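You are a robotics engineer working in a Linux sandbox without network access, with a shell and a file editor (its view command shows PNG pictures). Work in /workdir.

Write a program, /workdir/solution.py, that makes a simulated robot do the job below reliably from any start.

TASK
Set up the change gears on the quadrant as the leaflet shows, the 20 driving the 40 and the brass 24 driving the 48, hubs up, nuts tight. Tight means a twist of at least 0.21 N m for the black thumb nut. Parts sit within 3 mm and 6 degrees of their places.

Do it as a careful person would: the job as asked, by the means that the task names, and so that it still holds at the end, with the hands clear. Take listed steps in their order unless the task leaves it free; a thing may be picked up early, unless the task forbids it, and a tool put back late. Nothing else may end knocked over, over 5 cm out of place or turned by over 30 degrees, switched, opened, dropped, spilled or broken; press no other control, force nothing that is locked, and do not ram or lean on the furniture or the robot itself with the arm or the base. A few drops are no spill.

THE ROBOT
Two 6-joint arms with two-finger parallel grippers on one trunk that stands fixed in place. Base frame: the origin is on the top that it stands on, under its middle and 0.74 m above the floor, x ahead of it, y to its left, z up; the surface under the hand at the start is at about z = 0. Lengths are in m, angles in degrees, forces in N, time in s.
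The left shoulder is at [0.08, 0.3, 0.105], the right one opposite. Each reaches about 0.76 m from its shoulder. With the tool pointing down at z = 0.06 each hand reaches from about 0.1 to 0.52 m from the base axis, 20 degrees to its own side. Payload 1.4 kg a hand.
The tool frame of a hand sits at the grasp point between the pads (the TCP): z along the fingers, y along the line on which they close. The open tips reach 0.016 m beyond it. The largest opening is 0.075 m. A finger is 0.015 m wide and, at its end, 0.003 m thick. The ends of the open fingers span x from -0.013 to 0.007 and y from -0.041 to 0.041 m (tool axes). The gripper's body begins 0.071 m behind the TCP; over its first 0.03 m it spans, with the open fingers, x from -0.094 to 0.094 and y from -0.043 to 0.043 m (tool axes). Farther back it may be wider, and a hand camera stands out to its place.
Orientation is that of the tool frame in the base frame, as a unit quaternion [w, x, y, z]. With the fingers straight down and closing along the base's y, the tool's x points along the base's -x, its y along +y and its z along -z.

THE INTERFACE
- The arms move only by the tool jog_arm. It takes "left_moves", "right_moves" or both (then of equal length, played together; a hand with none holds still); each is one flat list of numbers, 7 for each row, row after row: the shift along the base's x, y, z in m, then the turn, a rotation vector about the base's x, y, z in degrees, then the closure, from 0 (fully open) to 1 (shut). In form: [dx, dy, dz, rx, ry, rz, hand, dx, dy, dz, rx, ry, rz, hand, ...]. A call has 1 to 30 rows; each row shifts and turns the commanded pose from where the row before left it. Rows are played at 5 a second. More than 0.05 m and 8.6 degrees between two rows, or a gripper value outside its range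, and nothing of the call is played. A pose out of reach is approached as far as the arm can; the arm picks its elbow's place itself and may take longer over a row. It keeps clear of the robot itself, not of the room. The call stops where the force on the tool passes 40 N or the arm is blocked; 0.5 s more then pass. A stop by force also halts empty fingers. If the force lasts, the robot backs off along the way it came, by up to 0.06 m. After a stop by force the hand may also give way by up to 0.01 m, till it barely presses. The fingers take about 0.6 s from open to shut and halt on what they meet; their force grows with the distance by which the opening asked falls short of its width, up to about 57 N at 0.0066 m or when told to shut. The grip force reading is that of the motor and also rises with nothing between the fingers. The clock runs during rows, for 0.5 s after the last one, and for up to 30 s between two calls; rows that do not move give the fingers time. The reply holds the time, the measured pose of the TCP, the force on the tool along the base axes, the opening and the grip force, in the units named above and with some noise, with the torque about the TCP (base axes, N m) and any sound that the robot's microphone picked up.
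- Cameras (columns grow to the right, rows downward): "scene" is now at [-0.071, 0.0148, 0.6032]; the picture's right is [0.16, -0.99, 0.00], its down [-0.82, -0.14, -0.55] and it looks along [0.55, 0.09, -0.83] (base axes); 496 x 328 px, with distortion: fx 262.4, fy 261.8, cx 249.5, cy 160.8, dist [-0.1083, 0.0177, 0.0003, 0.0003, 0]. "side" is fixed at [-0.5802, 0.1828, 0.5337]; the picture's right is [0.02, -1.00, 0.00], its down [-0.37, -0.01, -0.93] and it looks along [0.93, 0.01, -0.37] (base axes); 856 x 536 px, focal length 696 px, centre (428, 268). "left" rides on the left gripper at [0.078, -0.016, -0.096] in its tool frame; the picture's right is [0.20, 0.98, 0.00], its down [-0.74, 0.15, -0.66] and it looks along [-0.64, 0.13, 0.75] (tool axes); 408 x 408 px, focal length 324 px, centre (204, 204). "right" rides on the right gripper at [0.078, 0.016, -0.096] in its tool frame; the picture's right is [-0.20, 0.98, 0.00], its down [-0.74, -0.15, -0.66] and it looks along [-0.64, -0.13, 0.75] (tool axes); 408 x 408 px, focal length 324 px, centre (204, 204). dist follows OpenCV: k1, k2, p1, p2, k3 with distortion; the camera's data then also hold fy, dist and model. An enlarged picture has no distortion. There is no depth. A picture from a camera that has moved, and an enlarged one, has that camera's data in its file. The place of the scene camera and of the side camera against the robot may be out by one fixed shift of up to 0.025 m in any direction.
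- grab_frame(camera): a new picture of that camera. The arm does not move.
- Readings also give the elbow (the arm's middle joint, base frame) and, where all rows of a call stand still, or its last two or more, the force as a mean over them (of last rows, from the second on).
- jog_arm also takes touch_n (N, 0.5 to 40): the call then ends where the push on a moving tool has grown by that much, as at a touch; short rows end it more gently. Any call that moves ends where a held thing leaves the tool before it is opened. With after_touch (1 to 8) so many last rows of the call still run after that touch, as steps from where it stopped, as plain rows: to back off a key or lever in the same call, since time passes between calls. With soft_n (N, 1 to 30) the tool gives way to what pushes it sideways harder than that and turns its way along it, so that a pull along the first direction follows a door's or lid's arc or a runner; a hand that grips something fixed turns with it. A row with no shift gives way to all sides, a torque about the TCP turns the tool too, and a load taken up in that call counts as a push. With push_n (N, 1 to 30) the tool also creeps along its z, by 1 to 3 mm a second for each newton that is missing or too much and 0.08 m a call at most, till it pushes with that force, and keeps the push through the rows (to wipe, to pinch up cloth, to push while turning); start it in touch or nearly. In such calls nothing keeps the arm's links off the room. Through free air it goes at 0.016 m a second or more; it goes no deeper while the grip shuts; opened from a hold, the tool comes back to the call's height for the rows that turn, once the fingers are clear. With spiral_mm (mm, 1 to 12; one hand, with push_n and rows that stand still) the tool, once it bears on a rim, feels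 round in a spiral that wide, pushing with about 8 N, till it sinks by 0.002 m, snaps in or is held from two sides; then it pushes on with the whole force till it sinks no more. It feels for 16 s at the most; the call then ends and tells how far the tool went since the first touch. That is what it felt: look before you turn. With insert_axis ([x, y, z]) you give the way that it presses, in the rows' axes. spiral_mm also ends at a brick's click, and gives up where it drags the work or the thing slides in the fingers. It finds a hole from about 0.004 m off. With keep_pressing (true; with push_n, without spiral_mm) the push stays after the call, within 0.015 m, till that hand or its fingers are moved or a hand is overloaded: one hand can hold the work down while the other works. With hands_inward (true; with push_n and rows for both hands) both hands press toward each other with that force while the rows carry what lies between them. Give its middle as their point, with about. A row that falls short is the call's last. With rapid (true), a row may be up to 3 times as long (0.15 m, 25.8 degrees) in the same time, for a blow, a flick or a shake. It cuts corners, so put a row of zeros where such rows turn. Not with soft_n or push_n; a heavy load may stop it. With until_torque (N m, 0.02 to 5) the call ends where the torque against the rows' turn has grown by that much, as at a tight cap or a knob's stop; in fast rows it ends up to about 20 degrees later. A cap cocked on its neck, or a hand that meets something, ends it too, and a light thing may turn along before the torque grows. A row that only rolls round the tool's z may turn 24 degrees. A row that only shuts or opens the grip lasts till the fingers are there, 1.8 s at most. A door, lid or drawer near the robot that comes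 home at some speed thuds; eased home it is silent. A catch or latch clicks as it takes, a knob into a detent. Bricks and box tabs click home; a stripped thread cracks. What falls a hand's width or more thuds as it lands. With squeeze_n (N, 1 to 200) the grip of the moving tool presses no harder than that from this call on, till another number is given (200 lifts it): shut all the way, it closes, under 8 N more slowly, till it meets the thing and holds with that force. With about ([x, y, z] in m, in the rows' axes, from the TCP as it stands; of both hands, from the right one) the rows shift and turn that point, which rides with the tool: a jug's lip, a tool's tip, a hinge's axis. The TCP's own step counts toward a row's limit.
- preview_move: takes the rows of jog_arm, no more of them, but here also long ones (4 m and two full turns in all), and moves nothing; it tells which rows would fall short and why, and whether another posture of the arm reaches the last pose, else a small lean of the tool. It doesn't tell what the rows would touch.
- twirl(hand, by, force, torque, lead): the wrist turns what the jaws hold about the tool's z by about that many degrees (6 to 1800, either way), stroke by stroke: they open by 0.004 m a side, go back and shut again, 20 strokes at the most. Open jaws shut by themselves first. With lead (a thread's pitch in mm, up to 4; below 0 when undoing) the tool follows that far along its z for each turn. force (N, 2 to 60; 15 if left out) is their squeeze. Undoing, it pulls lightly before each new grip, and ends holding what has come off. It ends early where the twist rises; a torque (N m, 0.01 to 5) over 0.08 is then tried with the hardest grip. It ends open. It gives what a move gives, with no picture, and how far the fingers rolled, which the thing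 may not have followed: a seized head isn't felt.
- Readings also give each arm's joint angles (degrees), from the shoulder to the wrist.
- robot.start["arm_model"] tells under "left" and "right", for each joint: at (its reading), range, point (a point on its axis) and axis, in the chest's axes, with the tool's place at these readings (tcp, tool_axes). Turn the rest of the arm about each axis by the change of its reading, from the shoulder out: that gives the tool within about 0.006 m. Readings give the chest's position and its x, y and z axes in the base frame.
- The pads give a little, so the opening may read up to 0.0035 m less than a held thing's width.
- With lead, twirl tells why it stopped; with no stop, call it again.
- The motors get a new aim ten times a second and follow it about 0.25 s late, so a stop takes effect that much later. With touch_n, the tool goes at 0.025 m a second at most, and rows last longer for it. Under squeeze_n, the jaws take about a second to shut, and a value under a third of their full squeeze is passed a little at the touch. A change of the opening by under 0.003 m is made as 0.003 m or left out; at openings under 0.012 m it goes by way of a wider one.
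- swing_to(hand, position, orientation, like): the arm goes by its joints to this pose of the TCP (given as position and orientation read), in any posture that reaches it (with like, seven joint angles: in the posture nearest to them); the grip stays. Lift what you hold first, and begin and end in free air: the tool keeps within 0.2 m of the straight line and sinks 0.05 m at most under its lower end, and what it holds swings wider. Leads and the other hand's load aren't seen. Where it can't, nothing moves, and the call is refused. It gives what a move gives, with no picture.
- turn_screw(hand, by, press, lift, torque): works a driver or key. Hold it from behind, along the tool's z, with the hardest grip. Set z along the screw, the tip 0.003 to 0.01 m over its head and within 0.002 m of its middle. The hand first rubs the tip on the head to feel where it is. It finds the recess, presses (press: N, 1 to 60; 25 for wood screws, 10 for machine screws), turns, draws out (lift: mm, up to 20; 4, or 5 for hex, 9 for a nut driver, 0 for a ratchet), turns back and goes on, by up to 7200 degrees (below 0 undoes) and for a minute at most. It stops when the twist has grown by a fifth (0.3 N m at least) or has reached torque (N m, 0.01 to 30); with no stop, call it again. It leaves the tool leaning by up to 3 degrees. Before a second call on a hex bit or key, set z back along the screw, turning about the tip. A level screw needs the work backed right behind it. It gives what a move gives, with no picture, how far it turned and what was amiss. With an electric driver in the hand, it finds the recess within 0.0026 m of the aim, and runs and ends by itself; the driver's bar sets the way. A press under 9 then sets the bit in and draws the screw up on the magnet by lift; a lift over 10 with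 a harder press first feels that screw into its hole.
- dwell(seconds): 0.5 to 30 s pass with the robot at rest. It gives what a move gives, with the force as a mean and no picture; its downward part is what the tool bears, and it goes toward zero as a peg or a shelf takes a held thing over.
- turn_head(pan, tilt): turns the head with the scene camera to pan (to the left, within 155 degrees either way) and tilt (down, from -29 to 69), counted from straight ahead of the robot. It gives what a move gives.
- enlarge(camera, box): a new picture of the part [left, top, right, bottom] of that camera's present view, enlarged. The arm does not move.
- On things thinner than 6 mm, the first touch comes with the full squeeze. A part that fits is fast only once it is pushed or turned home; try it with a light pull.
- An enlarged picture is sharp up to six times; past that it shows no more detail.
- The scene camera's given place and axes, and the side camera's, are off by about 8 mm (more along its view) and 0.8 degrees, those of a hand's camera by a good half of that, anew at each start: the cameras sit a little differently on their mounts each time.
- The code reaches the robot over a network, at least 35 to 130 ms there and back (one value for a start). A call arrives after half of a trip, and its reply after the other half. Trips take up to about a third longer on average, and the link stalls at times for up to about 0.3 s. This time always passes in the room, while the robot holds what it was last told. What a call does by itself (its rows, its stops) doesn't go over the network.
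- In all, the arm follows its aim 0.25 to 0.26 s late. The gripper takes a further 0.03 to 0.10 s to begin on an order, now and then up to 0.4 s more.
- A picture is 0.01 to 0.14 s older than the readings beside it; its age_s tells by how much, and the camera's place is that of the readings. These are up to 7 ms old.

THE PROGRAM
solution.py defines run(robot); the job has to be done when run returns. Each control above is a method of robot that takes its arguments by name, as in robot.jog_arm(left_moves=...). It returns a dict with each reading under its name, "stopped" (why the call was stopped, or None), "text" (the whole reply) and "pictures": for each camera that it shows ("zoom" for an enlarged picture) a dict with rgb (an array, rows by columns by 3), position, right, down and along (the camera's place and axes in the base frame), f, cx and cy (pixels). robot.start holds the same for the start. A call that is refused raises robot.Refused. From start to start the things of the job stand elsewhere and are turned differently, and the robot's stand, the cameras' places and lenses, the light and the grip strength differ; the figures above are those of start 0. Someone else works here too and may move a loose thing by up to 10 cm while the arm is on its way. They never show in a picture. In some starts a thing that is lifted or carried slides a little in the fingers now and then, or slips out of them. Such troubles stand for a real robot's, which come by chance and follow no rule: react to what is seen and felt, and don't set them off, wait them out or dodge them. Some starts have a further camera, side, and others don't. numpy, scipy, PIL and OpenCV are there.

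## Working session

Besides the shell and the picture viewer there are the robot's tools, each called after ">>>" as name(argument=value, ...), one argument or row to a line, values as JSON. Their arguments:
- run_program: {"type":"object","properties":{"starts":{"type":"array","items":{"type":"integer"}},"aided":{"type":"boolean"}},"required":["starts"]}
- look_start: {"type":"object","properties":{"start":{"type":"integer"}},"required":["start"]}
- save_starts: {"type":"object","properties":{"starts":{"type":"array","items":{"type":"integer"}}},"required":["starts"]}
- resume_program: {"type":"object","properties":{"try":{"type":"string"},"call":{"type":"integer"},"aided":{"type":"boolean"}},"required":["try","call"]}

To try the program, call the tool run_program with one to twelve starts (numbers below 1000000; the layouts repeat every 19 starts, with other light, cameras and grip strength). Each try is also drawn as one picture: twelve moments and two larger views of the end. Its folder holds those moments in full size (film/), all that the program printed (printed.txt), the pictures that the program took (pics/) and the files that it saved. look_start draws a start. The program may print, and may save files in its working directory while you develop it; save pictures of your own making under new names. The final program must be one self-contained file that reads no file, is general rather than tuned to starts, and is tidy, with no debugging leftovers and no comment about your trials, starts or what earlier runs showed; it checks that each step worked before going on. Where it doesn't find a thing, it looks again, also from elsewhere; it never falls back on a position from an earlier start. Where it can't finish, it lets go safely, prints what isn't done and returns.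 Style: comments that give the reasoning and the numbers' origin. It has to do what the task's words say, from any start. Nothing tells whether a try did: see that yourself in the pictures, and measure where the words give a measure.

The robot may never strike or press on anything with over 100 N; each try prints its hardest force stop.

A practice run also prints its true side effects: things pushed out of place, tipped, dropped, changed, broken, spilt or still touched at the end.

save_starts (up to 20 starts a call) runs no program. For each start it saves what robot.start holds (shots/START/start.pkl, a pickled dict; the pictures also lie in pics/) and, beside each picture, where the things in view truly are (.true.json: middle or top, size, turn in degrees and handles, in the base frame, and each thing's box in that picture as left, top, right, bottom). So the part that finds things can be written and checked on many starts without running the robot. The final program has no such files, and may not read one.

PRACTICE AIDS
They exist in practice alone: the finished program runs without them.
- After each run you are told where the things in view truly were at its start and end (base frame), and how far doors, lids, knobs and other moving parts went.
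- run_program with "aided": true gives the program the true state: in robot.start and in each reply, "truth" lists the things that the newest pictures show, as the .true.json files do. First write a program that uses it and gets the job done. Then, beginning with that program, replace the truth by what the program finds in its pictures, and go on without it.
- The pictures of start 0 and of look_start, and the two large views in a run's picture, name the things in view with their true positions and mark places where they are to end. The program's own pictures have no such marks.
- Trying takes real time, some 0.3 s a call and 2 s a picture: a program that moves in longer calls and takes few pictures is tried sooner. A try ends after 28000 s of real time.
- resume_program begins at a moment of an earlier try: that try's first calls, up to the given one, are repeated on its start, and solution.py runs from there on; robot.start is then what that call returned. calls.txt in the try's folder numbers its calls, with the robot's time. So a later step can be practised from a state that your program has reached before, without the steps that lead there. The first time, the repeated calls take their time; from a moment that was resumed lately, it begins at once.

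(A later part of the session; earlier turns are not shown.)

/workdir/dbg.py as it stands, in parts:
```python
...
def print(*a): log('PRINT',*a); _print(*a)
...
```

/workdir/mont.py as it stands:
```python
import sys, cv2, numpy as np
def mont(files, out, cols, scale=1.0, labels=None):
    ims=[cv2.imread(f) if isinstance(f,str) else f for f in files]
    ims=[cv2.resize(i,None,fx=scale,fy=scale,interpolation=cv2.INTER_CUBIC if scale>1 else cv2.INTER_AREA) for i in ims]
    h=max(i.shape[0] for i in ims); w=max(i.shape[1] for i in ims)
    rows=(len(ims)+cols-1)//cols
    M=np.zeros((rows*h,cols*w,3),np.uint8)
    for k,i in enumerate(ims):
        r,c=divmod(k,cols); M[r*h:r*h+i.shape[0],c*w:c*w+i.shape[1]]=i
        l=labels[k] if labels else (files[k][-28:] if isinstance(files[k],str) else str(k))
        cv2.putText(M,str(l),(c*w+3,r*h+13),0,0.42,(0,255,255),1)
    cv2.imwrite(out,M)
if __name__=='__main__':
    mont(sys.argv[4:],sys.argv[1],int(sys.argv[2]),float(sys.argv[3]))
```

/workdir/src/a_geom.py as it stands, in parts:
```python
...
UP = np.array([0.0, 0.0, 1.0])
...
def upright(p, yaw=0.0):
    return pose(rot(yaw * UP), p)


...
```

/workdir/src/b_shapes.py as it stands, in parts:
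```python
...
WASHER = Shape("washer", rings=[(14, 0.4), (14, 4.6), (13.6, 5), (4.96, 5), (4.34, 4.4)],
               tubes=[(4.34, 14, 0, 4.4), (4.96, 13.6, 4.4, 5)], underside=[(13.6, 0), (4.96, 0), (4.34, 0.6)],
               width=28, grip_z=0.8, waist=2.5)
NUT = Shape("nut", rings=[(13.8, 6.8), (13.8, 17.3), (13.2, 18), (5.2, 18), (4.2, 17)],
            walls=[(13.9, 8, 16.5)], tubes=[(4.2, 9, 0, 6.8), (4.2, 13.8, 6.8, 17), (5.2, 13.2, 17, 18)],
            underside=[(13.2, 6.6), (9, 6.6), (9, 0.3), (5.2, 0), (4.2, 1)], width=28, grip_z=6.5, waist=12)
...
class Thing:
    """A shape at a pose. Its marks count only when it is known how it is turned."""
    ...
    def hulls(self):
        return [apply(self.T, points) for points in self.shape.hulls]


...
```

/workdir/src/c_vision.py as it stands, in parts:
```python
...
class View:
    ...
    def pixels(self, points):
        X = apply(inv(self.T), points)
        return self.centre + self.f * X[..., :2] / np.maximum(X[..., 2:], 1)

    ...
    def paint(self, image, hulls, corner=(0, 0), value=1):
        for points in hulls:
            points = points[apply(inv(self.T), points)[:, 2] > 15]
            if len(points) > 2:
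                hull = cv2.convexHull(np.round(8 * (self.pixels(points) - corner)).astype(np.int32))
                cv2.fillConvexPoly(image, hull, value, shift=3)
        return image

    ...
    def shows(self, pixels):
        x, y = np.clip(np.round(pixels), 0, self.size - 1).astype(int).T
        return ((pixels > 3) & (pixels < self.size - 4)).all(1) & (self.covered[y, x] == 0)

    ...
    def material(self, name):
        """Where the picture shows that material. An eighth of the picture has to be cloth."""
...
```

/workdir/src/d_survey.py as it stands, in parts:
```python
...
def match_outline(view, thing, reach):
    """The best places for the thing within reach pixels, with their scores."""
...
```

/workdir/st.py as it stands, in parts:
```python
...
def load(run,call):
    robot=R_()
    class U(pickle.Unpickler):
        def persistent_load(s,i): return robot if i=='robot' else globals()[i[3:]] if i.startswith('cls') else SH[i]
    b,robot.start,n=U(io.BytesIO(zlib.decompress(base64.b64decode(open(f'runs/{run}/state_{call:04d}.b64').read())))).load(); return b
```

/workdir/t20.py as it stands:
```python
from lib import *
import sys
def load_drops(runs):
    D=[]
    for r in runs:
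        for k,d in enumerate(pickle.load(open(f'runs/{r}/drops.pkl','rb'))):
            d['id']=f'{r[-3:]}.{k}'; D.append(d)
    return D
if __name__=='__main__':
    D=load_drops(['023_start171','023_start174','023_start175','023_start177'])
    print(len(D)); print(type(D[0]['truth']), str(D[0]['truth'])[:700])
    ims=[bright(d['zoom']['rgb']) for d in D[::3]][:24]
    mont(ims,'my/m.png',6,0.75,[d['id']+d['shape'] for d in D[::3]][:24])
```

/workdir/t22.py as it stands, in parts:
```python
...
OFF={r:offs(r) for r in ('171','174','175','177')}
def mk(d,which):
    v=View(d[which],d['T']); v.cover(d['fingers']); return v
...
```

```bash
cd /workdir && sed -n 261,520p src/h_job.py; cat dbg.py
```

```text
    def held_height(self):
        return self.left.in_hand().place[2] - COLLAR_Z

    def hover(self, stud):
        """Brings the held part to 5 mm above where it meets the stud. Returns its yaw."""
        arm = self.left
        cost, yaw = self.seating(arm.held, stud)
        if cost < np.inf:
            self.take_aim(arm, stud, self.stud_pose(stud, HOVER, yaw) @ inv(arm.held.T))
        if cost == np.inf or self.seating(arm.held, stud)[0] == np.inf:
            raise Trouble(f"the {arm.held.shape.name} sits too badly in the hand")
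        # Washers and nuts first meet the thread, the other parts the shoulder or the bush's top.
        for level in [STUD_TOP] if arm.held.shape in (WASHER, NUT) else [STUD_TOP, SHOULDER_Z]:
            T = self.stud_pose(stud, level + 5, yaw) @ inv(arm.held.T)
            arm.line_to(T, pace=6)
            arm.settle(T, 1.0, 4)
        return yaw

    def mount(self, stud):
        """Slides the held part down the stud, and lets go when it is home."""
        arm, stack = self.left, self.stacks[stud]
        shape, seat = arm.held.shape, SEATS[len(stack)]
        keyed = self.key(shape, stud) is not None

        def slide_to(level):
            # The finger tips stand out below a washer, so that it falls the last few millimetres.
            for attempt in range(8):
                arm.press_down(self.held_height() - level + 1)
                if self.held_height() < level + (4.5 if shape is WASHER else 1.8):
                    return
                arm.wiggle(arm.in_hand().place, 1 + 0.3 * attempt, (3 + attempt) * DEG * keyed)
            raise Trouble(f"the {shape.name} sticks on stud {stud}")

        yaw = self.hover(stud)
        if shape in DRIVERS:
            slide_to(seat + TEETH_TOP + 2.5)
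            arm.turn_about(arm.in_hand().place, self.meshing_yaw(shape, stud, yaw) - yaw)
        slide_to(seat)
        stack.append(Thing(shape, self.stud_pose(stud, seat, yaw_of(arm.in_hand().T)), bool(shape.teeth)))
        self.let_go(arm, max(15, STUD_TOP + 8 - seat - shape.grip_z))

    def take_off(self, stud):
        """Lifts the stud's last part off again."""
        arm, part = self.left, self.stacks[stud][-1]
        grasps = self.grasps(arm, part)
        if not grasps:
            raise Trouble(f"the hand cannot get at the {part.shape.name} on stud {stud}")
        part.turned = False
        if part.shape is BUSH:
            self.keys_seen.discard(stud)
        arm.set_fingers(part.shape.width + 14)
        self.travel(arm, lifted(grasps[0][1], LIFT))
        self.take(arm, part, grasps[0][1], self.stacks[stud])

    # -- the nuts -----------------------------------------------------------

    def stroke(self, grip, stud, height, yaws, **options):
        """Turns the hand about the stud through the yaws. Returns the height to which that takes a nut."""
        arm = self.left
        heights = np.maximum(height + THREAD_PITCH * (yaws - yaws[0]) / (2 * np.pi), SEATS[-1])
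        arm.play([arm.posture(self.stud_pose(stud, z, yaw) @ inv(grip)) for z, yaw in zip(heights[1:], yaws[1:])], **options)
        if not arm.reply["stopped"]:
            self.idle_twists.append(arm.twist())
        return heights[-1]

    def start_nut(self, stud):
        """Sets the held nut on the thread and turns it, and lets go when a light pull shows that it has caught."""
        arm = self.left
        for _ in range(3):
            self.hover(stud)
            # On the thread the nut stands 3.5 mm below the stud's top. If it rests on the top, turning helps it in.
            for radius in (1.5, 2.5, 3.5):
                arm.press_down(12)
                if self.held_height() < STUD_TOP - 1:
                    break
                arm.wiggle(arm.in_hand().place, radius, 0)
            # Aiming 2 mm low keeps the nut bearing on the thread.
            self.stroke(arm.held.T, stud, self.held_height() - 2, self.sweep(arm.held.T, stud, HOVER))
            caught = self.held_height()
            # 15 mm take up the arm's slack and pull with about 5 N.
            arm.line_to(above(arm.tool(), 15), pace=4)
            if self.held_height() < caught + 3 and arm.grips(NUT):
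                self.stacks[stud].append(Thing(NUT, self.stud_pose(stud, caught, 0)))
                arm.held = None
                arm.line_to(above(arm.tool(), -10), pace=4)
                arm.set_fingers(NUT_OPENING)
                arm.line_to(above(arm.tool(), 25))
                return
            arm.line_to(above(arm.tool(), HOVER - self.held_height()), pace=6)
        raise Trouble(f"the nut does not take the thread of stud {stud}")

    def screw_down(self, stud):
        """Runs the stud's nut down stroke by stroke, and tightens it."""
        arm, nut = self.left, self.stacks[stud][-1]
        height = max(nut.place[2] - COLLAR_Z, SEATS[-1])
        grips = [inv(grasp_pose(Thing(NUT, np.eye(4)), 0, pitch)) for pitch in GRASP_PITCHES[:2]]
        grip, yaws = max([(grip, self.sweep(grip, stud, height + 2)) for grip in grips], key=lambda pair: len(pair[1]))

        def tool_at(yaw):
            return self.stud_pose(stud, height, yaw) @ inv(grip)

        def regrip(yaw):
            arm.set_fingers(NUT_OPENING)
            now = yaws.mean() + wrap(yaw_of(arm.tool() @ grip) - yaws.mean())
            arm.play([arm.posture(tool_at(a)) for a in np.linspace(now, yaw, 2 + int(abs(yaw - now) / 0.26))[1:]], rapid=True)
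            arm.settle(tool_at(yaw), 1.5, 2)
            arm.set_fingers(0, squeeze_n=200)
            if not arm.grips(NUT):
                raise Trouble(f"the fingers missed the nut on stud {stud}")

        arm.set_fingers(NUT_OPENING)
        self.travel(arm, above(tool_at(yaws[0]), 22))
        arm.settle(above(tool_at(yaws[0]), 22), 1.5, 2)
        arm.line_to(tool_at(yaws[0]), pace=6)
        # The thread is about six turns long. The strokes go on for up to ten.
        for _ in range(int(10 * 2 * np.pi / np.ptp(yaws))):
            regrip(yaws[0])
            height = self.stroke(grip, stud, height, yaws, until_torque=0.15)
            nut.T = self.stud_pose(stud, height, 0)
            if arm.reply["stopped"]:
                regrip(yaws.mean() + 25 * DEG)
                if self.tighten(nut):
                    arm.set_fingers(NUT_OPENING)
                    arm.line_to(above(arm.tool(), 25))
                    return
        raise Trouble(f"the nut on stud {stud} does not get tight")

    def tighten(self, nut):
        """Turns on in small steps while reading the twist. Returns whether the nut is tight."""
        arm, friction, best = self.left, np.median(self.idle_twists), 0.0
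        # A seated nut takes about 0.1 N m more with each step, and the fingers slip near 0.55 N m.
        for _ in range(12):
            arm.turn_about(nut.place, -4 * DEG)
            twists = [arm.twist()]
            for _ in range(2):
                arm.read(self.robot.dwell(seconds=0.5))
                twists.append(arm.twist())
            best = max(best, np.mean(twists) - friction)
            if best > 1.6 * TIGHT:
                break
        # The mean of three readings is good to about 0.03 N m.
        return best > TIGHT + 0.06

    # -- the whole job ------------------------------------------------------

    def clear_way(self, shape):
        """Moves parts away that the hand could not get at once the large gears are on."""
        for part in list(self.loose):
            if part.shape in STOCK and part.shape not in (shape, GEAR_32) and apart(part.place, self.quadrant[:3, 3]) < 200:
                now, later = ([cost for cost, _ in self.grasps(self.left, part, also)] for also in ([], self.finished()))
                if now and min(later, default=np.inf) > max(6, now[0] + 2):
                    self.relay(self.pick(part, None)[0], part)

    def step(self, shape, stud, level):
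        """Puts one part on. It takes up from wherever an earlier attempt has ended."""
        if len(self.stacks[stud]) == level:
            if shape in DRIVERS:
                self.clear_way(shape)
            if level in (1, 2):  # a bush spins freely, so it may have been turned since
                self.inspect(stud)
            self.fetch(shape, stud)
            (self.start_nut if shape is NUT else self.mount)(stud)
        excess = self.inspect(stud)
        if shape is NUT and excess is not None:
            self.screw_down(stud)
            excess = self.inspect(stud)
        if excess is None:
            self.stacks[stud].pop()
            raise Trouble(f"the {shape.name} is not on stud {stud}")
        if excess > SEATED or stud not in self.keys_seen:
            if shape is not NUT:
                self.take_off(stud)
            raise Trouble(f"the {shape.name} did not sit right on stud {stud}")

    def free_hand(self, arm):
        """Gets a hand up and empty, whatever it was doing."""
        if arm.held:
            arm.set_fingers(0)
            if not arm.grips(arm.held.shape):
                self.lost, arm.held = arm.in_hand(), None
        if not arm.held:
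            arm.set_fingers(min(FULL_OPENING, max(arm.opening, SPACER.width) + 14))
        T = arm.tool()
        rise = (COLLAR_Z + HOVER + 20 if self.stud_under(T[:3, 3]) else LIFT + 10) - T[2, 3]
        if rise > 0:
            arm.line_to(lifted(T, rise), pace=6)
        if arm.held:
            self.put_down(arm)

    def stud_under(self, place):
        return next((stud for stud in STUDS if apart(place, apply(self.quadrant, STUDS[stud])) < 20), None)

    def recover(self):
        """Frees the hands, and finds every part again."""
        shape, stud = STEPS[self.done]
        self.free_hand(self.left)
        if self.right.sights:
            self.free_hand(self.right)
            self.park(self.right)
        if not self.left.calibrated:
            return
        self.search_bench()
        lost, self.lost = self.lost, None
        # A part that fell while it was over its stud may have stayed on it. The step then checks that.
        if lost and lost.shape is shape and shape in self.missing() and self.stud_under(lost.place) == stud:
            self.stacks[stud].append(Thing(shape, self.stud_pose(stud, SEATS[len(self.stacks[stud])], yaw_of(lost.T))))

    def insist(self, action, *arguments):
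        for attempt in range(ATTEMPTS):
            try:
                if attempt:
                    self.recover()
                return action(*arguments)
            except (Trouble, self.robot.Refused) as trouble:
                print(f"Trouble: {trouble}")
        raise Trouble(f"{ATTEMPTS} attempts at one step failed")

    def work(self):
        self.get_bearings()
        self.insist(self.calibrate, self.left)
        self.insist(self.search_bench, False)
        for shape, stud in STEPS:
            self.insist(self.step, shape, stud, len(self.stacks[stud]))
            self.done += 1

    def withdraw(self):
        for arm in (self.left, self.right):
            if arm.sights:
                self.free_hand(arm)
                self.park(arm)


def run(robot):
    job = Job(robot)
    for action in (job.work, job.withdraw):
        try:
            action()
        except (Trouble, robot.Refused) as trouble:
            print(f"Stopped: {trouble}")
    left = [f"{shape.name} on stud {stud}" for shape, stud in STEPS[job.done:]]
    print("Not done: " + ", ".join(left) if left else "The change gears are set up and the nuts are tight.")


# ======== development wrapper ========
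import time as _time, pickle as _pickle, traceback as _tb
_N=[0]; _R=[None]; _CALLS=[0]
def _r(v,n=1): return np.round(np.asarray(v,float),n).tolist()
def _o(A,B): return _r(offset(A,B)*[1,1,1,57.3,57.3,57.3])
_LOG=open('log.txt','w')
_print=print
def log(*a): _print('[%d]'%_CALLS[0],*a,file=_LOG,flush=True)
class _Robot:
    def __init__(s,r): s._r=r; s.start=r.start; s.Refused=r.Refused; s.truth={}
    def __getattr__(s,n):
        f=getattr(s._r,n)
        def g(**k):
            _CALLS[0]+=1; r=f(**k)
            if r.get('stopped'): log('STOPPED',n,r['stopped'])
            if 'truth' in r: s.truth=r['truth']
            t=r.get('text','')
            for l in t.split('\n'):
                if 'sound' in l.lower() or 'hear' in l.lower(): log('TEXT',l[:200])
            return r
        return g
def _draw(v,things,tag):
    im=(255*(v.rgb[:,:,::-1]/255.)**.6).astype(np.uint8); k=2 if im.shape[1]<600 else 1
    im[cv2.morphologyEx(v.covered,cv2.MORPH_GRADIENT,np.ones((2,2)))>0]=(255,0,255)
    im=cv2.resize(im,None,fx=k,fy=k,interpolation=cv2.INTER_CUBIC)
    if things:
        u,n=v.project(visible_edges(things,v.eye,v.others))
        for p in u[v.shows(u)]: cv2.circle(im,tuple((((p+.5)*k-.5)*16).astype(int)),12,(255,255,0),-1,cv2.LINE_AA,4)
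    _N[0]+=1; cv2.imwrite('v%03d_%s.jpg'%(_N[0],tag),im,[1,85]); return _N[0]
_VIEWS=[]
_locate=locate
def locate(view,things,T,sigma,turns=(0.0,)):
    t0=_time.time(); f=_locate(view,things,T,sigma,turns); name=things[0].shape.name.split()[0]
    n=_draw(view,[Thing(t.shape,f.seeming@inv(T)@t.T,t.turned) for t in things],name) if name!='fingers' else 0
    if KEEP and view.rgb.shape[1]<600: _VIEWS.append((n,_CALLS[0],view.rgb,view.f,view.centre,view.T.copy(),view.covered,[(t.shape.name,t.T,t.turned) for t in things],T,sigma,f.seeming))
    log('  v%d'%n,name,'share %.2f'%f.share,_o(T,f.T),'sd',_r(np.sqrt(np.diag(f.covariance))*[1,1,1,57,57,57]),'rng %.1f'%(np.linalg.norm(f.seeming[:3,3]-view.eye)-np.linalg.norm(f.T[:3,3]-view.eye)),'%.1fs'%(_time.time()-t0))
    return f
def _wrap(cls,name,after=None,before=None):
    f=getattr(cls,name)
    def g(s,*a,**k):
        if before: log(name,before(s,*a,**k))
        try: r=f(s,*a,**k)
        except Trouble as e: log(name,'TROUBLE',e); raise
        if after: log(name,'->',after(s,r,*a,**k))
        return r
    setattr(cls,name,g)
def _stock(s,r,view,afresh=True):
    _draw(view,s.loose,'stock'); return [(t.shape.name[:3],*_r(t.place[:2],0)) for t in s.loose]
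_wrap(Bench,'take_stock',_stock)
_wrap(Bench,'calibrate',lambda s,r,arm:(arm.side,_r(arm.errors[:6]/DEG),_r(arm.errors[6:12]),_r(arm.errors[12:]/DEG,2),'resid',[_o(seen,inv(arm.tool(q)@arm.mount())@T) for q,T,seen,w in arm.sights if q is not None]))
KEEP=False

_wrap(Job,'plan',lambda s,r,part,stud,*a:None if r[0] is None else (part.shape.name,_r(part.place),round(yaw_of(part.T)/DEG),part.turned,r[0].side,'direct',r[2],'q',_r(r[0].posture(r[1])/DEG,0),'pitch',round(np.arccos(-r[1][2,2])/DEG)))
_wrap(Job,'take',lambda s,r,arm,part,T,st:('opening',round(arm.opening,1),'held',_r(arm.held.place),'tilt',round(np.arccos(-arm.held.T[2,2])/DEG,1)))
_wrap(Job,'inspect',lambda s,r,stud,*a:(stud,r and round(float(r),1),[round(yaw_of(t.T)/DEG,1) for t in s.stacks[stud]]))
_wrap(Job,'put_down',lambda s,r,*a:(_r(r.place),round(yaw_of(r.T)/DEG)))
_wrap(Job,'mount',lambda s,r,stud:'done',lambda s,stud:(s.left.held.shape.name,stud))
_wrap(Job,'take_aim',lambda s,r,arm,stud,T:(_o(s.stud_pose(stud,44,0),arm.trim@s.stud_pose(stud,44,0)),'q',_r(arm.q/DEG,0)))
_wrap(Arm,'wiggle',lambda s,r,*a:(_r(s.in_hand().place),s.reply[s.side+'_ft_force']))
_wrap(Arm,'press_down',lambda s,r,d:('depth %.1f left %.1f'%(d,r),_r(s.in_hand().place) if s.held else _r(s.tool()[:3,3]),s.reply[s.side+'_ft_force']))
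_key_yaw=key_yaw
def key_yaw(view,thing,others=(),**k):
    y=_key_yaw(view,thing,others,**k); yaws=yaw_of(thing.T)+np.linspace(0,2*np.pi,thing.shape.teeth or 240,endpoint=False); sc=key_scores(view,thing,others,yaws); b=yaws[sc.argmax()]
    log('  key',None if y is None else round(wrap(y)/DEG,1),'best %.0f %.2f rival %.2f az %.0f'%(wrap(b)/DEG,sc.max(),sc[np.abs(wrap(yaws-b))>25*DEG].max(),wrap(b-np.arctan2(*(view.eye-thing.place)[1::-1]))/DEG)); return y

_wrap(Job,'examine',lambda s,r,arm,part:('trim',_r(apply(arm.trim,part.place)-part.place)))
import io as _io, base64 as _b64, zlib as _zl
_SH={s.name:s for s in list(globals().values()) if isinstance(s,Shape)}
class _P(_pickle.Pickler):
    def persistent_id(s,o):
        if isinstance(o,Shape): return o.name
        if isinstance(o,_Robot): return 'robot'
        if isinstance(o,type) and o.__name__ in('Job','Arm','Thing'): return 'cls'+o.__name__
def checkpoint(b):
    f=_io.BytesIO()
    for a in (b.left,b.right): a.reply={k:v for k,v in a.reply.items() if k!='pictures'}
    st=dict(b.robot.start); st['pictures']={k:dict(v,rgb=np.zeros_like(v['rgb'])) for k,v in st['pictures'].items()}
    _P(f).dump((b,st,_CALLS[0])); open('state_%04d.b64'%_CALLS[0],'wb').write(_b64.b64encode(_zl.compress(f.getvalue())))
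def restore(robot,text):
    class U(_pickle.Unpickler):
        def persistent_load(s,i): return robot if i=='robot' else globals()[i[3:]] if i.startswith('cls') else _SH[i]
    b,robot.start,_CALLS[0]=U(_io.BytesIO(_zl.decompress(_b64.b64decode(text)))).load()
    if not hasattr(b,'lost'):
        b.lost=None; b.bad_grasps=[]; b.keys_seen={s for s in STUDS if b.stacks[s]}
        b.left.calibrated=True; b.right.calibrated=False; b.left.expected_errors=np.zeros(15); b.right.errors=b.right.expected_errors=np.r_[np.zeros(6),b.left.errors[6:9],np.zeros(6)]
    return b
STATE=None
_wrap(Arm,'guarded',lambda s,r,*a:r)
_grips=Arm.grips
def grips(s,shape):
    r=_grips(s,shape)
    if not r: log('NOGRIP',shape.name,s.opening,'at',_r(s.tool()[:3,3]))
    return r
Arm.grips=grips
_wrap(Job,'drag',lambda s,r,part:(_r(part.place),_r(s.left.q/DEG,0)))

_wrap(Job,'start_nut',lambda s,r,stud:round(s.stacks[stud][-1].place[2]-COLLAR_Z,1),lambda s,stud:stud)
_wrap(Job,'stroke',lambda s,r,grip,stud,*a,**k:(round(r,1),_r((s.left.tool()@grip)[:3,3]-s.stud_pose(stud,0,0)[:3,3]),s.left.twist(),s.left.reply['left_finger_force']))
_wrap(Job,'tighten',lambda s,r,nut:(r,s.left.twist(),'friction',_r(np.median(s.idle_twists),2)))
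_wrap(Job,'free_hand',lambda s,r,arm:arm.side,lambda s,arm:(arm.side,_r(arm.tool()[:3,3]),arm.held and arm.held.shape.name,arm.opening))
_wrap(Job,'relay',None,lambda s,arm,part,*a:(arm.side,part.shape.name))
_cg=Job.check_grip
def check_grip(s,arm):
    a=arm.held.T.copy(); _cg(s,arm); o=offset(a,arm.held.T)*[1,1,1,57.3,57.3,57.3]
    if np.abs(o).max()>2.5: log('SLID',arm.held.shape.name,_r(o))
Job.check_grip=check_grip
_step=Job.step
def step(s,shape,stud,level):
    log('=====',shape.name,stud,'t',s.left.reply.get('time_s')); checkpoint(s); _step(s,shape,stud,level)
Job.step=step
def print(*a): log('PRINT',*a); _print(*a)
_run=run
def run(robot):
    robot=_Robot(robot)
    try:
        if not STATE: return _run(robot)
        b=restore(robot,STATE)
        for shape,stud in STEPS[b.done:]:
            b.insist(b.step,shape,stud,[x for x in STEPS[:b.done] if x[1]==stud].__len__()); b.done+=1
        b.withdraw()
    except Exception: log(_tb.format_exc()); _print(_tb.format_exc()[-200:])
```

```bash
cd /workdir && cat ed.py; echo ------; cat t27.py; echo ------; cat t28.py; echo -----; cat exp9.py; echo -----; cat rs.sh lg.sh
```

```text
def sub(p,*pairs):
    s=open(p).read()
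    for a,b in pairs:
        assert s.count(a)==1,(p,a,s.count(a))
        s=s.replace(a,b)
    open(p,'w').write(s)
def between(p,a,b,new):
    s=open(p).read(); i=s.index(a); j=s.index(b,i) if b else len(s)
    open(p,'w').write(s[:i]+new+s[j:])
------
from t22 import *
def one(i):
    d=D[i]; known=[Thing(SH[a],b,c) for a,b,c in d['known']]; run=d['id'][:3]; res=[]
    allt=[(K[t['name']],1000*np.array(t['centre'])+OFF[run],t['tilt']) for t in d['truth'] if t['name'] in K]
    near=np.r_[d['at'][:2],30]
    for shape in {SH[d['shape']],[NUT,WASHER,BUSH,SPACER,GEAR_20,GEAR_24][i%6]}:
        wide=mk(d,'wide'); zoom=mk(d,'zoom')
        for t in known:
            if t.shape.colour==shape.colour and t.shape is not PLATE: wide.cover(t.hulls())
        S=sorted([p for z in (0,35) for p in fallen_sightings(wide,shape,lambda place,give: apart(place,near)<120+give,z)],key=lambda p:-p[0]); C=[]
        for s,t in S:
            if s>0.3 and all(np.linalg.norm(wide.pixels(t.middle)-wide.pixels(c.middle))>25 for _,c in C): C.append((s,t))
        for s,t in C[:4]:
            if zoom.shows(zoom.pixels(np.vstack(t.hulls()))).mean()<0.8: continue
            ray=t.middle-wide.eye; ray/=np.linalg.norm(ray)
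            under=[(a,p,tl) for a,p,tl in allt if np.linalg.norm(np.cross(p-t.middle,ray))<(14 if a is shape else a.radius+6)]
            mine=[u for u in under if u[0] is shape]
            kind='true' if mine else 'other' if under else 'none'
            out=[]
            for fit,st,n,fill,vis in locate_tumbled(wide,zoom,t,known):
                th=Thing(shape,fit.T); tl=np.arccos(th.T[2,2])/DEG; ok=False
                for _,p,tilt in mine:
                    dt=abs(tl-tilt) if shape not in (WASHER,SPACER) else min(abs(tl-tilt),abs(180-tl-tilt))
                    ok|=dt<9 and np.linalg.norm(th.middle-p)<13
                out.append(dict(share=fit.share,st=st,n=n,fill=fill,vis=vis,ok=ok,bottom=th.bottom,tilt=tl,shade=shade_fits(wide,th)))
            res.append((d['id'],shape.name,kind,s,out))
    return res
if __name__=='__main__':
    idx=[i for i,d in enumerate(D) if d['truth']]
    R=sum(Pool(2).map(one,idx,4),[]); pickle.dump(R,open('my/fall2.pkl','wb')); print(len(R))
------
import pickle,numpy as np,collections
R=pickle.load(open('/workdir/my/fall2.pkl','rb'))
print(collections.Counter((r[2],any(o['ok'] for o in r[4])) for r in R))
rate=dict(share=lambda o:o['share']+.5*o['fill'],st=lambda o:o['st']+.25*o['fill'],st0=lambda o:o['st'],both=lambda o:o['share']+o['st']+.5*o['fill'],both2=lambda o:o['share']+2*o['st']+.5*o['fill'])
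for nm,f in rate.items():
  for pw in (0,1):
    def best(r,base):
        c=[o for o in r[4] if o['bottom']>-12 and o['vis']>0.5]
        return max(c,key=lambda o:(f(o)-base)*o['n']**pw,default=None)
    good=np.array([f(o) for r in R for o in r[4] if o['ok']]); base=0.6*np.median(good)
    B=[(r,best(r,base)) for r in R]; B=[(r,o) for r,o in B if o]
    g=np.array([f(o) for r,o in B if o['ok']]); s=''
    for pc in (3,10,20):
        th=np.percentile(g,pc); s+=' | th %.2f ok %d wrongpose %d other %d none %d'%(th,(g>th).sum(),*[sum(f(o)>th and not o['ok'] and r[2]==k for r,o in B) for k in ('true','other','none')])
    print(nm,pw,s)
f=rate['both']
for r in R:
    c=[o for o in r[4] if o['bottom']>-12 and o['vis']>0.5]
    if c:
        o=max(c,key=lambda o:(f(o)-.8)*o['n'])
        if not o['ok'] and f(o)>1.05: print(r[0],r[1][:4],r[2],'%.2f %.2f %.2f n%d t%d b%d'%(o['share'],o['st'],o['fill'],o['n'],o['tilt'],o['bottom']),o['shade'],end=' | ')
-----
# data: drop parts and photograph them
def run(robot):
    robot=_Robot(robot); rng=np.random.default_rng()
    data=[]
    try:
        if STATE: b=restore(robot,STATE)
        else:
            b=Job(robot); b.get_bearings(); b.calibrate(b.left)
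        for p in b.loose+b.assembly(): p.fallen=False
        arm=b.left
        parts=[p for p in b.loose if p.shape is not GEAR_32]; rng.shuffle(parts); parts.sort(key=lambda p:p.shape.teeth>30)
        for part in parts:
            try:
                if part not in b.loose or b.plan(part,None)[0] is not arm: continue
                b.pick(part,None)
                stud=rng.choice(list('ABC')); held=arm.held
                held.turned=False; key=Job.key; Job.key=lambda *a:None
                cost,yaw=b.seating(Thing(held.shape if held.shape is not NUT else WASHER,held.T),stud); Job.key=key
                T=b.stud_pose(stud,HOVER,yaw)@inv(held.T)
                if cost==np.inf or joint_margin(arm.posture(T))<0: T=arm.tool()
                way=rng.normal(0,1,3)*(1,1,0); way/=np.linalg.norm(way); d=rng.choice([4,15,40,90]) if not STATE else rng.choice([3,6,20,40])
                T=moved(T,way*d); b.travel(arm,T)
                at=arm.in_hand().middle
                arm.closure=float(1-(held.shape.width+6)/75); arm.held=None
                arm.line_to(moved(T,rng.normal(0,1,3)*(d/2,d/2,0)),pace=15) if d>10 and joint_margin(arm.posture(T))>6*DEG else arm.play([arm.q]*3)
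                arm.set_fingers(75)
                for turn in (0,-75,75):
                    spot=np.r_[at[:2],30]
                    post=next(b.viewpoints(arm,spot,230,[turn*DEG],(0,8,16,25,35),15),None)
                    if post is None: continue
                    b.travel(arm,post); r=robot.grab_frame(camera='left'); pic=r['pictures']['left']; truth=r.get('truth')
                    v=View(pic,arm.tool()@arm.mount()); z=zoom_in(robot,'left',v,np.array([spot+55*e for e in (*np.eye(3)[:2],*-np.eye(3)[:2])]))
                    data.append(dict(shape=held.shape.name,at=at,wide=pic,zoom=z,T=v.T,fingers=[apply(arm.tool(),h) for h in arm.finger_hulls()],known=[(t.shape.name,t.T,t.turned) for t in b.assembly()+b.loose],truth=truth))
                    _pickle.dump(data,open('drops.pkl','wb'))
            except Trouble as e:
                log('TROUBLE',e); b.free_hand(arm)
    except Exception: log(_tb.format_exc())
-----
#!/bin/bash
# rs.sh run call exp.py : development build that resumes from a checkpoint
cd /workdir; ./mk.sh $3; echo "STATE='$(cat runs/$1/state_$(printf %04d $2).b64)'" >> solution.py
#!/bin/bash
# lg.sh run from_call to_call
awk -v a=$2 -v b=${3:-99999} '{n=substr($1,2)+0; if($1!~/^\[/ || (n>=a&&n<=b)) print}' /workdir/runs/$1/log.txt | sed 's/ sd \[[^]]*\]//; s/np.float64(\([^)]*\))/\1/g; s/\.0\([],]\)/\1/g; s/, /,/g; s/ [0-9.]*s$//; s/'"'"'//g' | cut -c1-${W:-150}
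```

```bash
cd /workdir && cat fake.py; echo -----; cat st.py lib.py; cat my/firsts.txt; ls runs | tail -30
```

```text
"""Kinematic stand-in for the robot: checks the program's logic from a saved state, without pictures."""
import sys,os,random
D='/tmp/fake/'+'_'.join(sys.argv[1:]); os.makedirs(D,exist_ok=True); run_,call=sys.argv[1],int(sys.argv[2]); slip=float(sys.argv[3]) if len(sys.argv)>3 else 0
text=open(f'/workdir/runs/{run_}/state_{call:04d}.b64').read(); code=open('/workdir/solution.py').read(); os.chdir(D); exec(code); random.seed(int(sys.argv[4]) if len(sys.argv)>4 else 0)
class Fake:
    class Refused(Exception): pass
    start=None; t=0; turns=0
    def reply(s,stopped=None):
        r=dict(stopped=stopped,time_s=round(s.t),text='')
        for a in (b.left,b.right):
            T=s.T[a.side]; x,y,z,w=Rotation.from_matrix(T[:3,:3]).as_quat()
            r.update({a.side+'_position':(T[:3,3]+a.origin)/1000,a.side+'_orientation':[w,x,y,z],a.side+'_opening':s.op[a.side]/1000,a.side+'_ft_force':[0,0,0],a.side+'_finger_force':0,a.side+'_wrist_torque':[0,0,0.45 if s.turns>6 else .04]})
        return r
    def jog_arm(s,left_moves=None,right_moves=None,rapid=False,until_torque=None,squeeze_n=None):
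        a=b.left if left_moves else b.right; rows=np.reshape(left_moves or right_moves,(-1,7)); k=3 if rapid else 1; stopped=None
        assert len(rows)<=30,len(rows); s.t+=.2*len(rows)+.6
        for r in rows:
            if np.linalg.norm(r[:3])>.05*k or np.linalg.norm(r[3:6])>8.6*k: raise AssertionError(('row too long',r))
            s.T[a.side]=moved(s.T[a.side],r[:3]*1000,r[3:6]*DEG)
            if joint_margin(joints(s.T[a.side]))<-1*DEG: log('FAKE joint limit',_r(joints(s.T[a.side])/DEG,0))
        s.op[a.side]=75*(1-rows[-1,6]); W=a.tool(joints(s.T[a.side]))
        if until_torque:
            s.turns+=.5
            if s.turns>6: stopped='torque'
        if rows[-1,6]==1:
            near=[t for t in b.loose+b.assembly()[4:] if apart(t.place,W[:3,3])<16 and -2<apply(W,(0,0,TIP_Z))[2]-t.place[2]<t.shape.height]
            s.op[a.side]=a.held.shape.width if a.held and not s.lost else near[-1].shape.width if near and not a.held else 0
            if a.held and a.held.shape is NUT:
                h=(W@a.held.T)[2,3]-COLLAR_Z; on=min(apart(W[:3,3],b.stud_pose(x,0,0)[:3,3]) for x in STUDS)<12
                s.caught=s.caught or on and h<66 and np.abs(rows[:,5]).sum()>80
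                if on and (h<57.5 or s.caught): s.T[a.side][2,3]+=57.5-h; s.turns=0
            if a.held and not s.lost and random.random()<slip:
                s.lost=True; p=a.in_hand(); s.op[a.side]=0; stopped='the held thing left the tool'; s.dropped=Thing(p.shape,upright(p.place*(1,1,0) if apart(p.place,b.quadrant[:3,3])>130 else b.free_spots(a,p.place)[0][1][:3,3]))
        if not a.held: s.lost=s.caught=False
        return s.reply(stopped)
    def preview_move(s,**k): return dict(text='')
    def dwell(s,seconds): return s.reply()
fake=Fake(); robot=_Robot(fake); b=restore(robot,text); fake.lost=fake.caught=False; fake.dropped=None
b.done=sum(map(len,b.stacks.values())); b.idle_twists=[]
fake.T={a.side:links(a.q)[3] for a in (b.left,b.right)}; fake.op={a.side:a.opening for a in (b.left,b.right)}
def _pic(arm): return robot.start['pictures'][arm.side]
Arm.look=lambda s,points=None: View(_pic(s),s.tool()@s.mount())
Arm.study_fingers=lambda s: None
class F_:
    def __init__(s,T): s.T=s.seeming=T.copy(); s.share=.6; s.covariance=np.diag([.1]*3+[1e-5]*3)
def locate(view,things,T,*a): return F_(T)
def key_yaw(view,thing,others=(),**k):
    for t in b.loose:
        if apart(t.place,thing.place)<3 and not t.turned: return random.uniform(-3,3) if random.random()<.7 else None
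    return yaw_of(thing.T)
def sightings(view,shape,wanted,z=0,yaws=0): return [(1,t) for t in b.loose if t.shape is shape and wanted(t.place,0)]
def take_stock(s,view,afresh=True):
    if fake.dropped: s.loose.append(fake.dropped); fake.dropped=None
Bench.take_stock=take_stock; Bench.head_view=lambda s,*a: None
checkpoint=lambda b: None
try:
    for shape,stud in STEPS[b.done:]:
        b.insist(b.step,shape,stud,len(b.stacks[stud])); b.done+=1
    b.withdraw()
except Trouble as e: _print('FAILED',e)
L=open('log.txt').read(); _print(run_,'done',b.done,'t',round(fake.t),'calls',_CALLS[0],'relays',L.count('relay ('),'right',L.count("relay ('right"),'drags',L.count('drag ->'),'limits',L.count('FAKE'))
-----
from lib import *
import io,base64,zlib
class R_: pass
def load(run,call):
    robot=R_()
    class U(pickle.Unpickler):
        def persistent_load(s,i): return robot if i=='robot' else globals()[i[3:]] if i.startswith('cls') else SH[i]
    b,robot.start,n=U(io.BytesIO(zlib.decompress(base64.b64decode(open(f'runs/{run}/state_{call:04d}.b64').read())))).load(); return b
import glob,pickle,time,json,os
exec(''.join(open(f).read() for f in sorted(glob.glob('/workdir/src/[a-z]_*.py'))))
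from mont import mont

K={'keyed bush':BUSH,'red gear spacer':SPACER,'gear washer':WASHER,'black thumb nut':NUT,'forty tooth gear':GEAR_40,'forty-eight tooth gear':GEAR_48,'twenty-four tooth gear':GEAR_24,'twenty tooth gear':GEAR_20,'thirty-two tooth gear':GEAR_32}
def campose(p): return pose(Rotation.from_matrix(np.array([p['right'],p['down'],p['along']]).T).as_matrix(),1000*np.array(p['position']))
def bright(rgb): return (255*(rgb[:,:,::-1]/255.)**.6).astype(np.uint8)
def draw(v,things,im=None,col=(255,255,0)):
    im=bright(v.rgb) if im is None else im
    u,n=v.project(visible_edges(things,v.eye))
    for p in u[v.shows(u)]: cv2.circle(im,tuple((p*16).astype(int)),10,col,-1,cv2.LINE_AA,4)
    return im
SH={s.name:s for s in list(globals().values()) if isinstance(s,Shape)}
def views(run):
    for n,call,rgb,f,c,VT,cov,things,T,sigma,res in pickle.load(open(f'runs/{run}/views.pkl','rb')):
        if n==0: continue
        v=View(dict(rgb=rgb,f=f,cx=c[0]+.5,cy=c[1]+.5),VT); v.covered=cov
        yield n,v,[Thing(SH[a],b,c) for a,b,c in things],T,sigma,res
def o6(A,B): return (offset(A,B)*[1,1,1,57.3,57.3,57.3]).round(1).tolist()
020_start134 45
020_start136 41
020_start137 40
020_start138 41
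020_start139 41
020_start140 41
020_start141 41
020_start142 41
020_start143 40
020_start144 41
020_start145 44
020_start151 99
019_start132
020_start134
020_start136
020_start137
020_start138
020_start139
020_start140
020_start141
020_start142
020_start143
020_start144
020_start145
020_start151
021_start143
022_start152
022_start153
022_start154
022_start156
022_start158
022_start162
022_start165
022_start166
022_start167
022_start168
022_start169
022_start170
023_start171
023_start174
023_start175
023_start177
```

```bash
cd /workdir && cat t22.py | head -30; python3 - <<'E'
import pickle,collections
R=pickle.load(open('/workdir/my/fall2.pkl','rb'))
c=collections.Counter()
for r in R:
    if r[1] in('nut','washer'):
        for o in r[4]:
            if o['st']+.25*o['fill']>.68: c[r[1],r[2],o['ok'],bool(o['shade'])]+=1
for k in sorted(c): print(k,c[k])
E
```

```text
from t20 import *
import sys
from multiprocessing import Pool
D=load_drops(['023_start171','023_start174','023_start175','023_start177'])
def offs(run):
    d=next(d for d in D if d['id'].startswith(run)); o=[]
    for n,T,_ in d['known']:
        c=[1000*np.array(t['centre']) for t in d['truth'] if K.get(t['name']) is SH[n]]
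        if c:
            m=Thing(SH[n],T).middle; o.append(m-min(c,key=lambda p:apart(p,m)))
    return np.median(o,0)
OFF={r:offs(r) for r in ('171','174','175','177')}
def mk(d,which):
    v=View(d[which],d['T']); v.cover(d['fingers']); return v
def fitp(view,shape,T,doubt,tilt,others,teeth=False):
    view.others=others
    if teeth: return locate_part(view,Thing(shape,T),(doubt,)*3+(tilt,)*3,others)
    return locate(view,[Thing(shape,T)],T,np.array((doubt,)*3+(tilt,)*3))
def one(i):
    d=D[i]; shape=SH[d['shape']]; known=[Thing(SH[a],b,c) for a,b,c in d['known']]
    near=np.r_[d['at'][:2],30]; wide=mk(d,'wide'); zoom=mk(d,'zoom')
    true=[(1000*np.array(t['centre'])+OFF[d['id'][:3]],t['tilt']) for t in d['truth'] if K.get(t['name']) is shape]
    t0=time.time(); G=fallen_guesses(wide,shape,near,(12,45,78)); t1=time.time()
    out=[]
    for T in G:
        f=fitp(wide,shape,T,8,0.12,known); th=Thing(shape,f.T); s2=None
        if zoom.shows(zoom.pixels(np.vstack(th.hulls()))).mean()>0.7:
            g=fitp(zoom,shape,f.T,5,0.08,known,True); s2=round(g.share,2); th=Thing(shape,g.T)
        ray=th.middle-wide.eye; ray/=np.linalg.norm(ray)
        m=min(true,key=lambda p:np.linalg.norm(np.cross(p[0]-th.middle,ray))) if true else (np.zeros(3),0)
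('nut', 'other', False, False) 34
('nut', 'other', False, True) 10
('nut', 'true', np.False_, True) 21
('nut', 'true', np.True_, False) 4
('nut', 'true', np.True_, True) 36
('washer', 'other', False, False) 9
('washer', 'true', np.False_, False) 41
('washer', 'true', np.False_, True) 31
('washer', 'true', np.True_, False) 44
('washer', 'true', np.True_, True) 46
```

```bash
cd /workdir && cat > t29.py <<'E'
from t22 import *
out={NUT:[],WASHER:[]}
for d in D:
    if not d['truth']: continue
    wide=mk(d,'wide'); cl=wide.material('cloth')*(wide.covered==0)
    if not cl.any(): continue
    for t in d['truth']:
        s=K.get(t['name'])
        if s not in out: continue
        p=1000*np.array(t['centre'])+OFF[d['id'][:3]]
        th=Thing(s,upright(p-UP*s.height/2))
        if wide.shows(wide.pixels(np.vstack(th.hulls()))).mean()<0.99: continue
        m=match_outline(wide,th,22)
        if not m or m[0][0]<0.45: continue
        th=m[0][1]
        inside=wide.paint(np.zeros_like(wide.covered),th.hulls())
        a=np.median(wide.rgb[inside>0]); ar=cv2.dilate(inside,np.ones((25,25)))&cl; ar2=cv2.dilate(inside,np.ones((101,101)))&cl
        out[s].append((a/np.median(wide.rgb[cl>0]),a/np.median(wide.rgb[ar>0]) if ar.any() else np.nan,a/np.median(wide.rgb[ar2>0]) if ar2.any() else np.nan,p[2],t['tilt']))
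for s,v in out.items():
    v=np.array(v); print(s.name,len(v))
    for k in range(3): print('  ',np.nanpercentile(v[:,k],[0,2,10,50,90,98,100]).round(2),np.isnan(v[:,k]).sum())
E
python3 t29.py
```

```text
nut 117
   [0.17 0.24 0.33 0.53 0.71 0.78 0.85] 0
   [ 0.33  0.35  0.45  0.65  1.    7.21 10.  ] 3
   [0.21 0.3  0.4  0.57 0.73 0.84 1.  ] 0
washer 131
   [0.17 0.25 0.42 1.06 1.58 2.51 3.21] 0
   [ 0.33  0.34  1.01  1.4   3.59 14.61 56.  ] 21
   [0.22 0.3  0.48 1.18 1.9  2.7  5.78] 0
```

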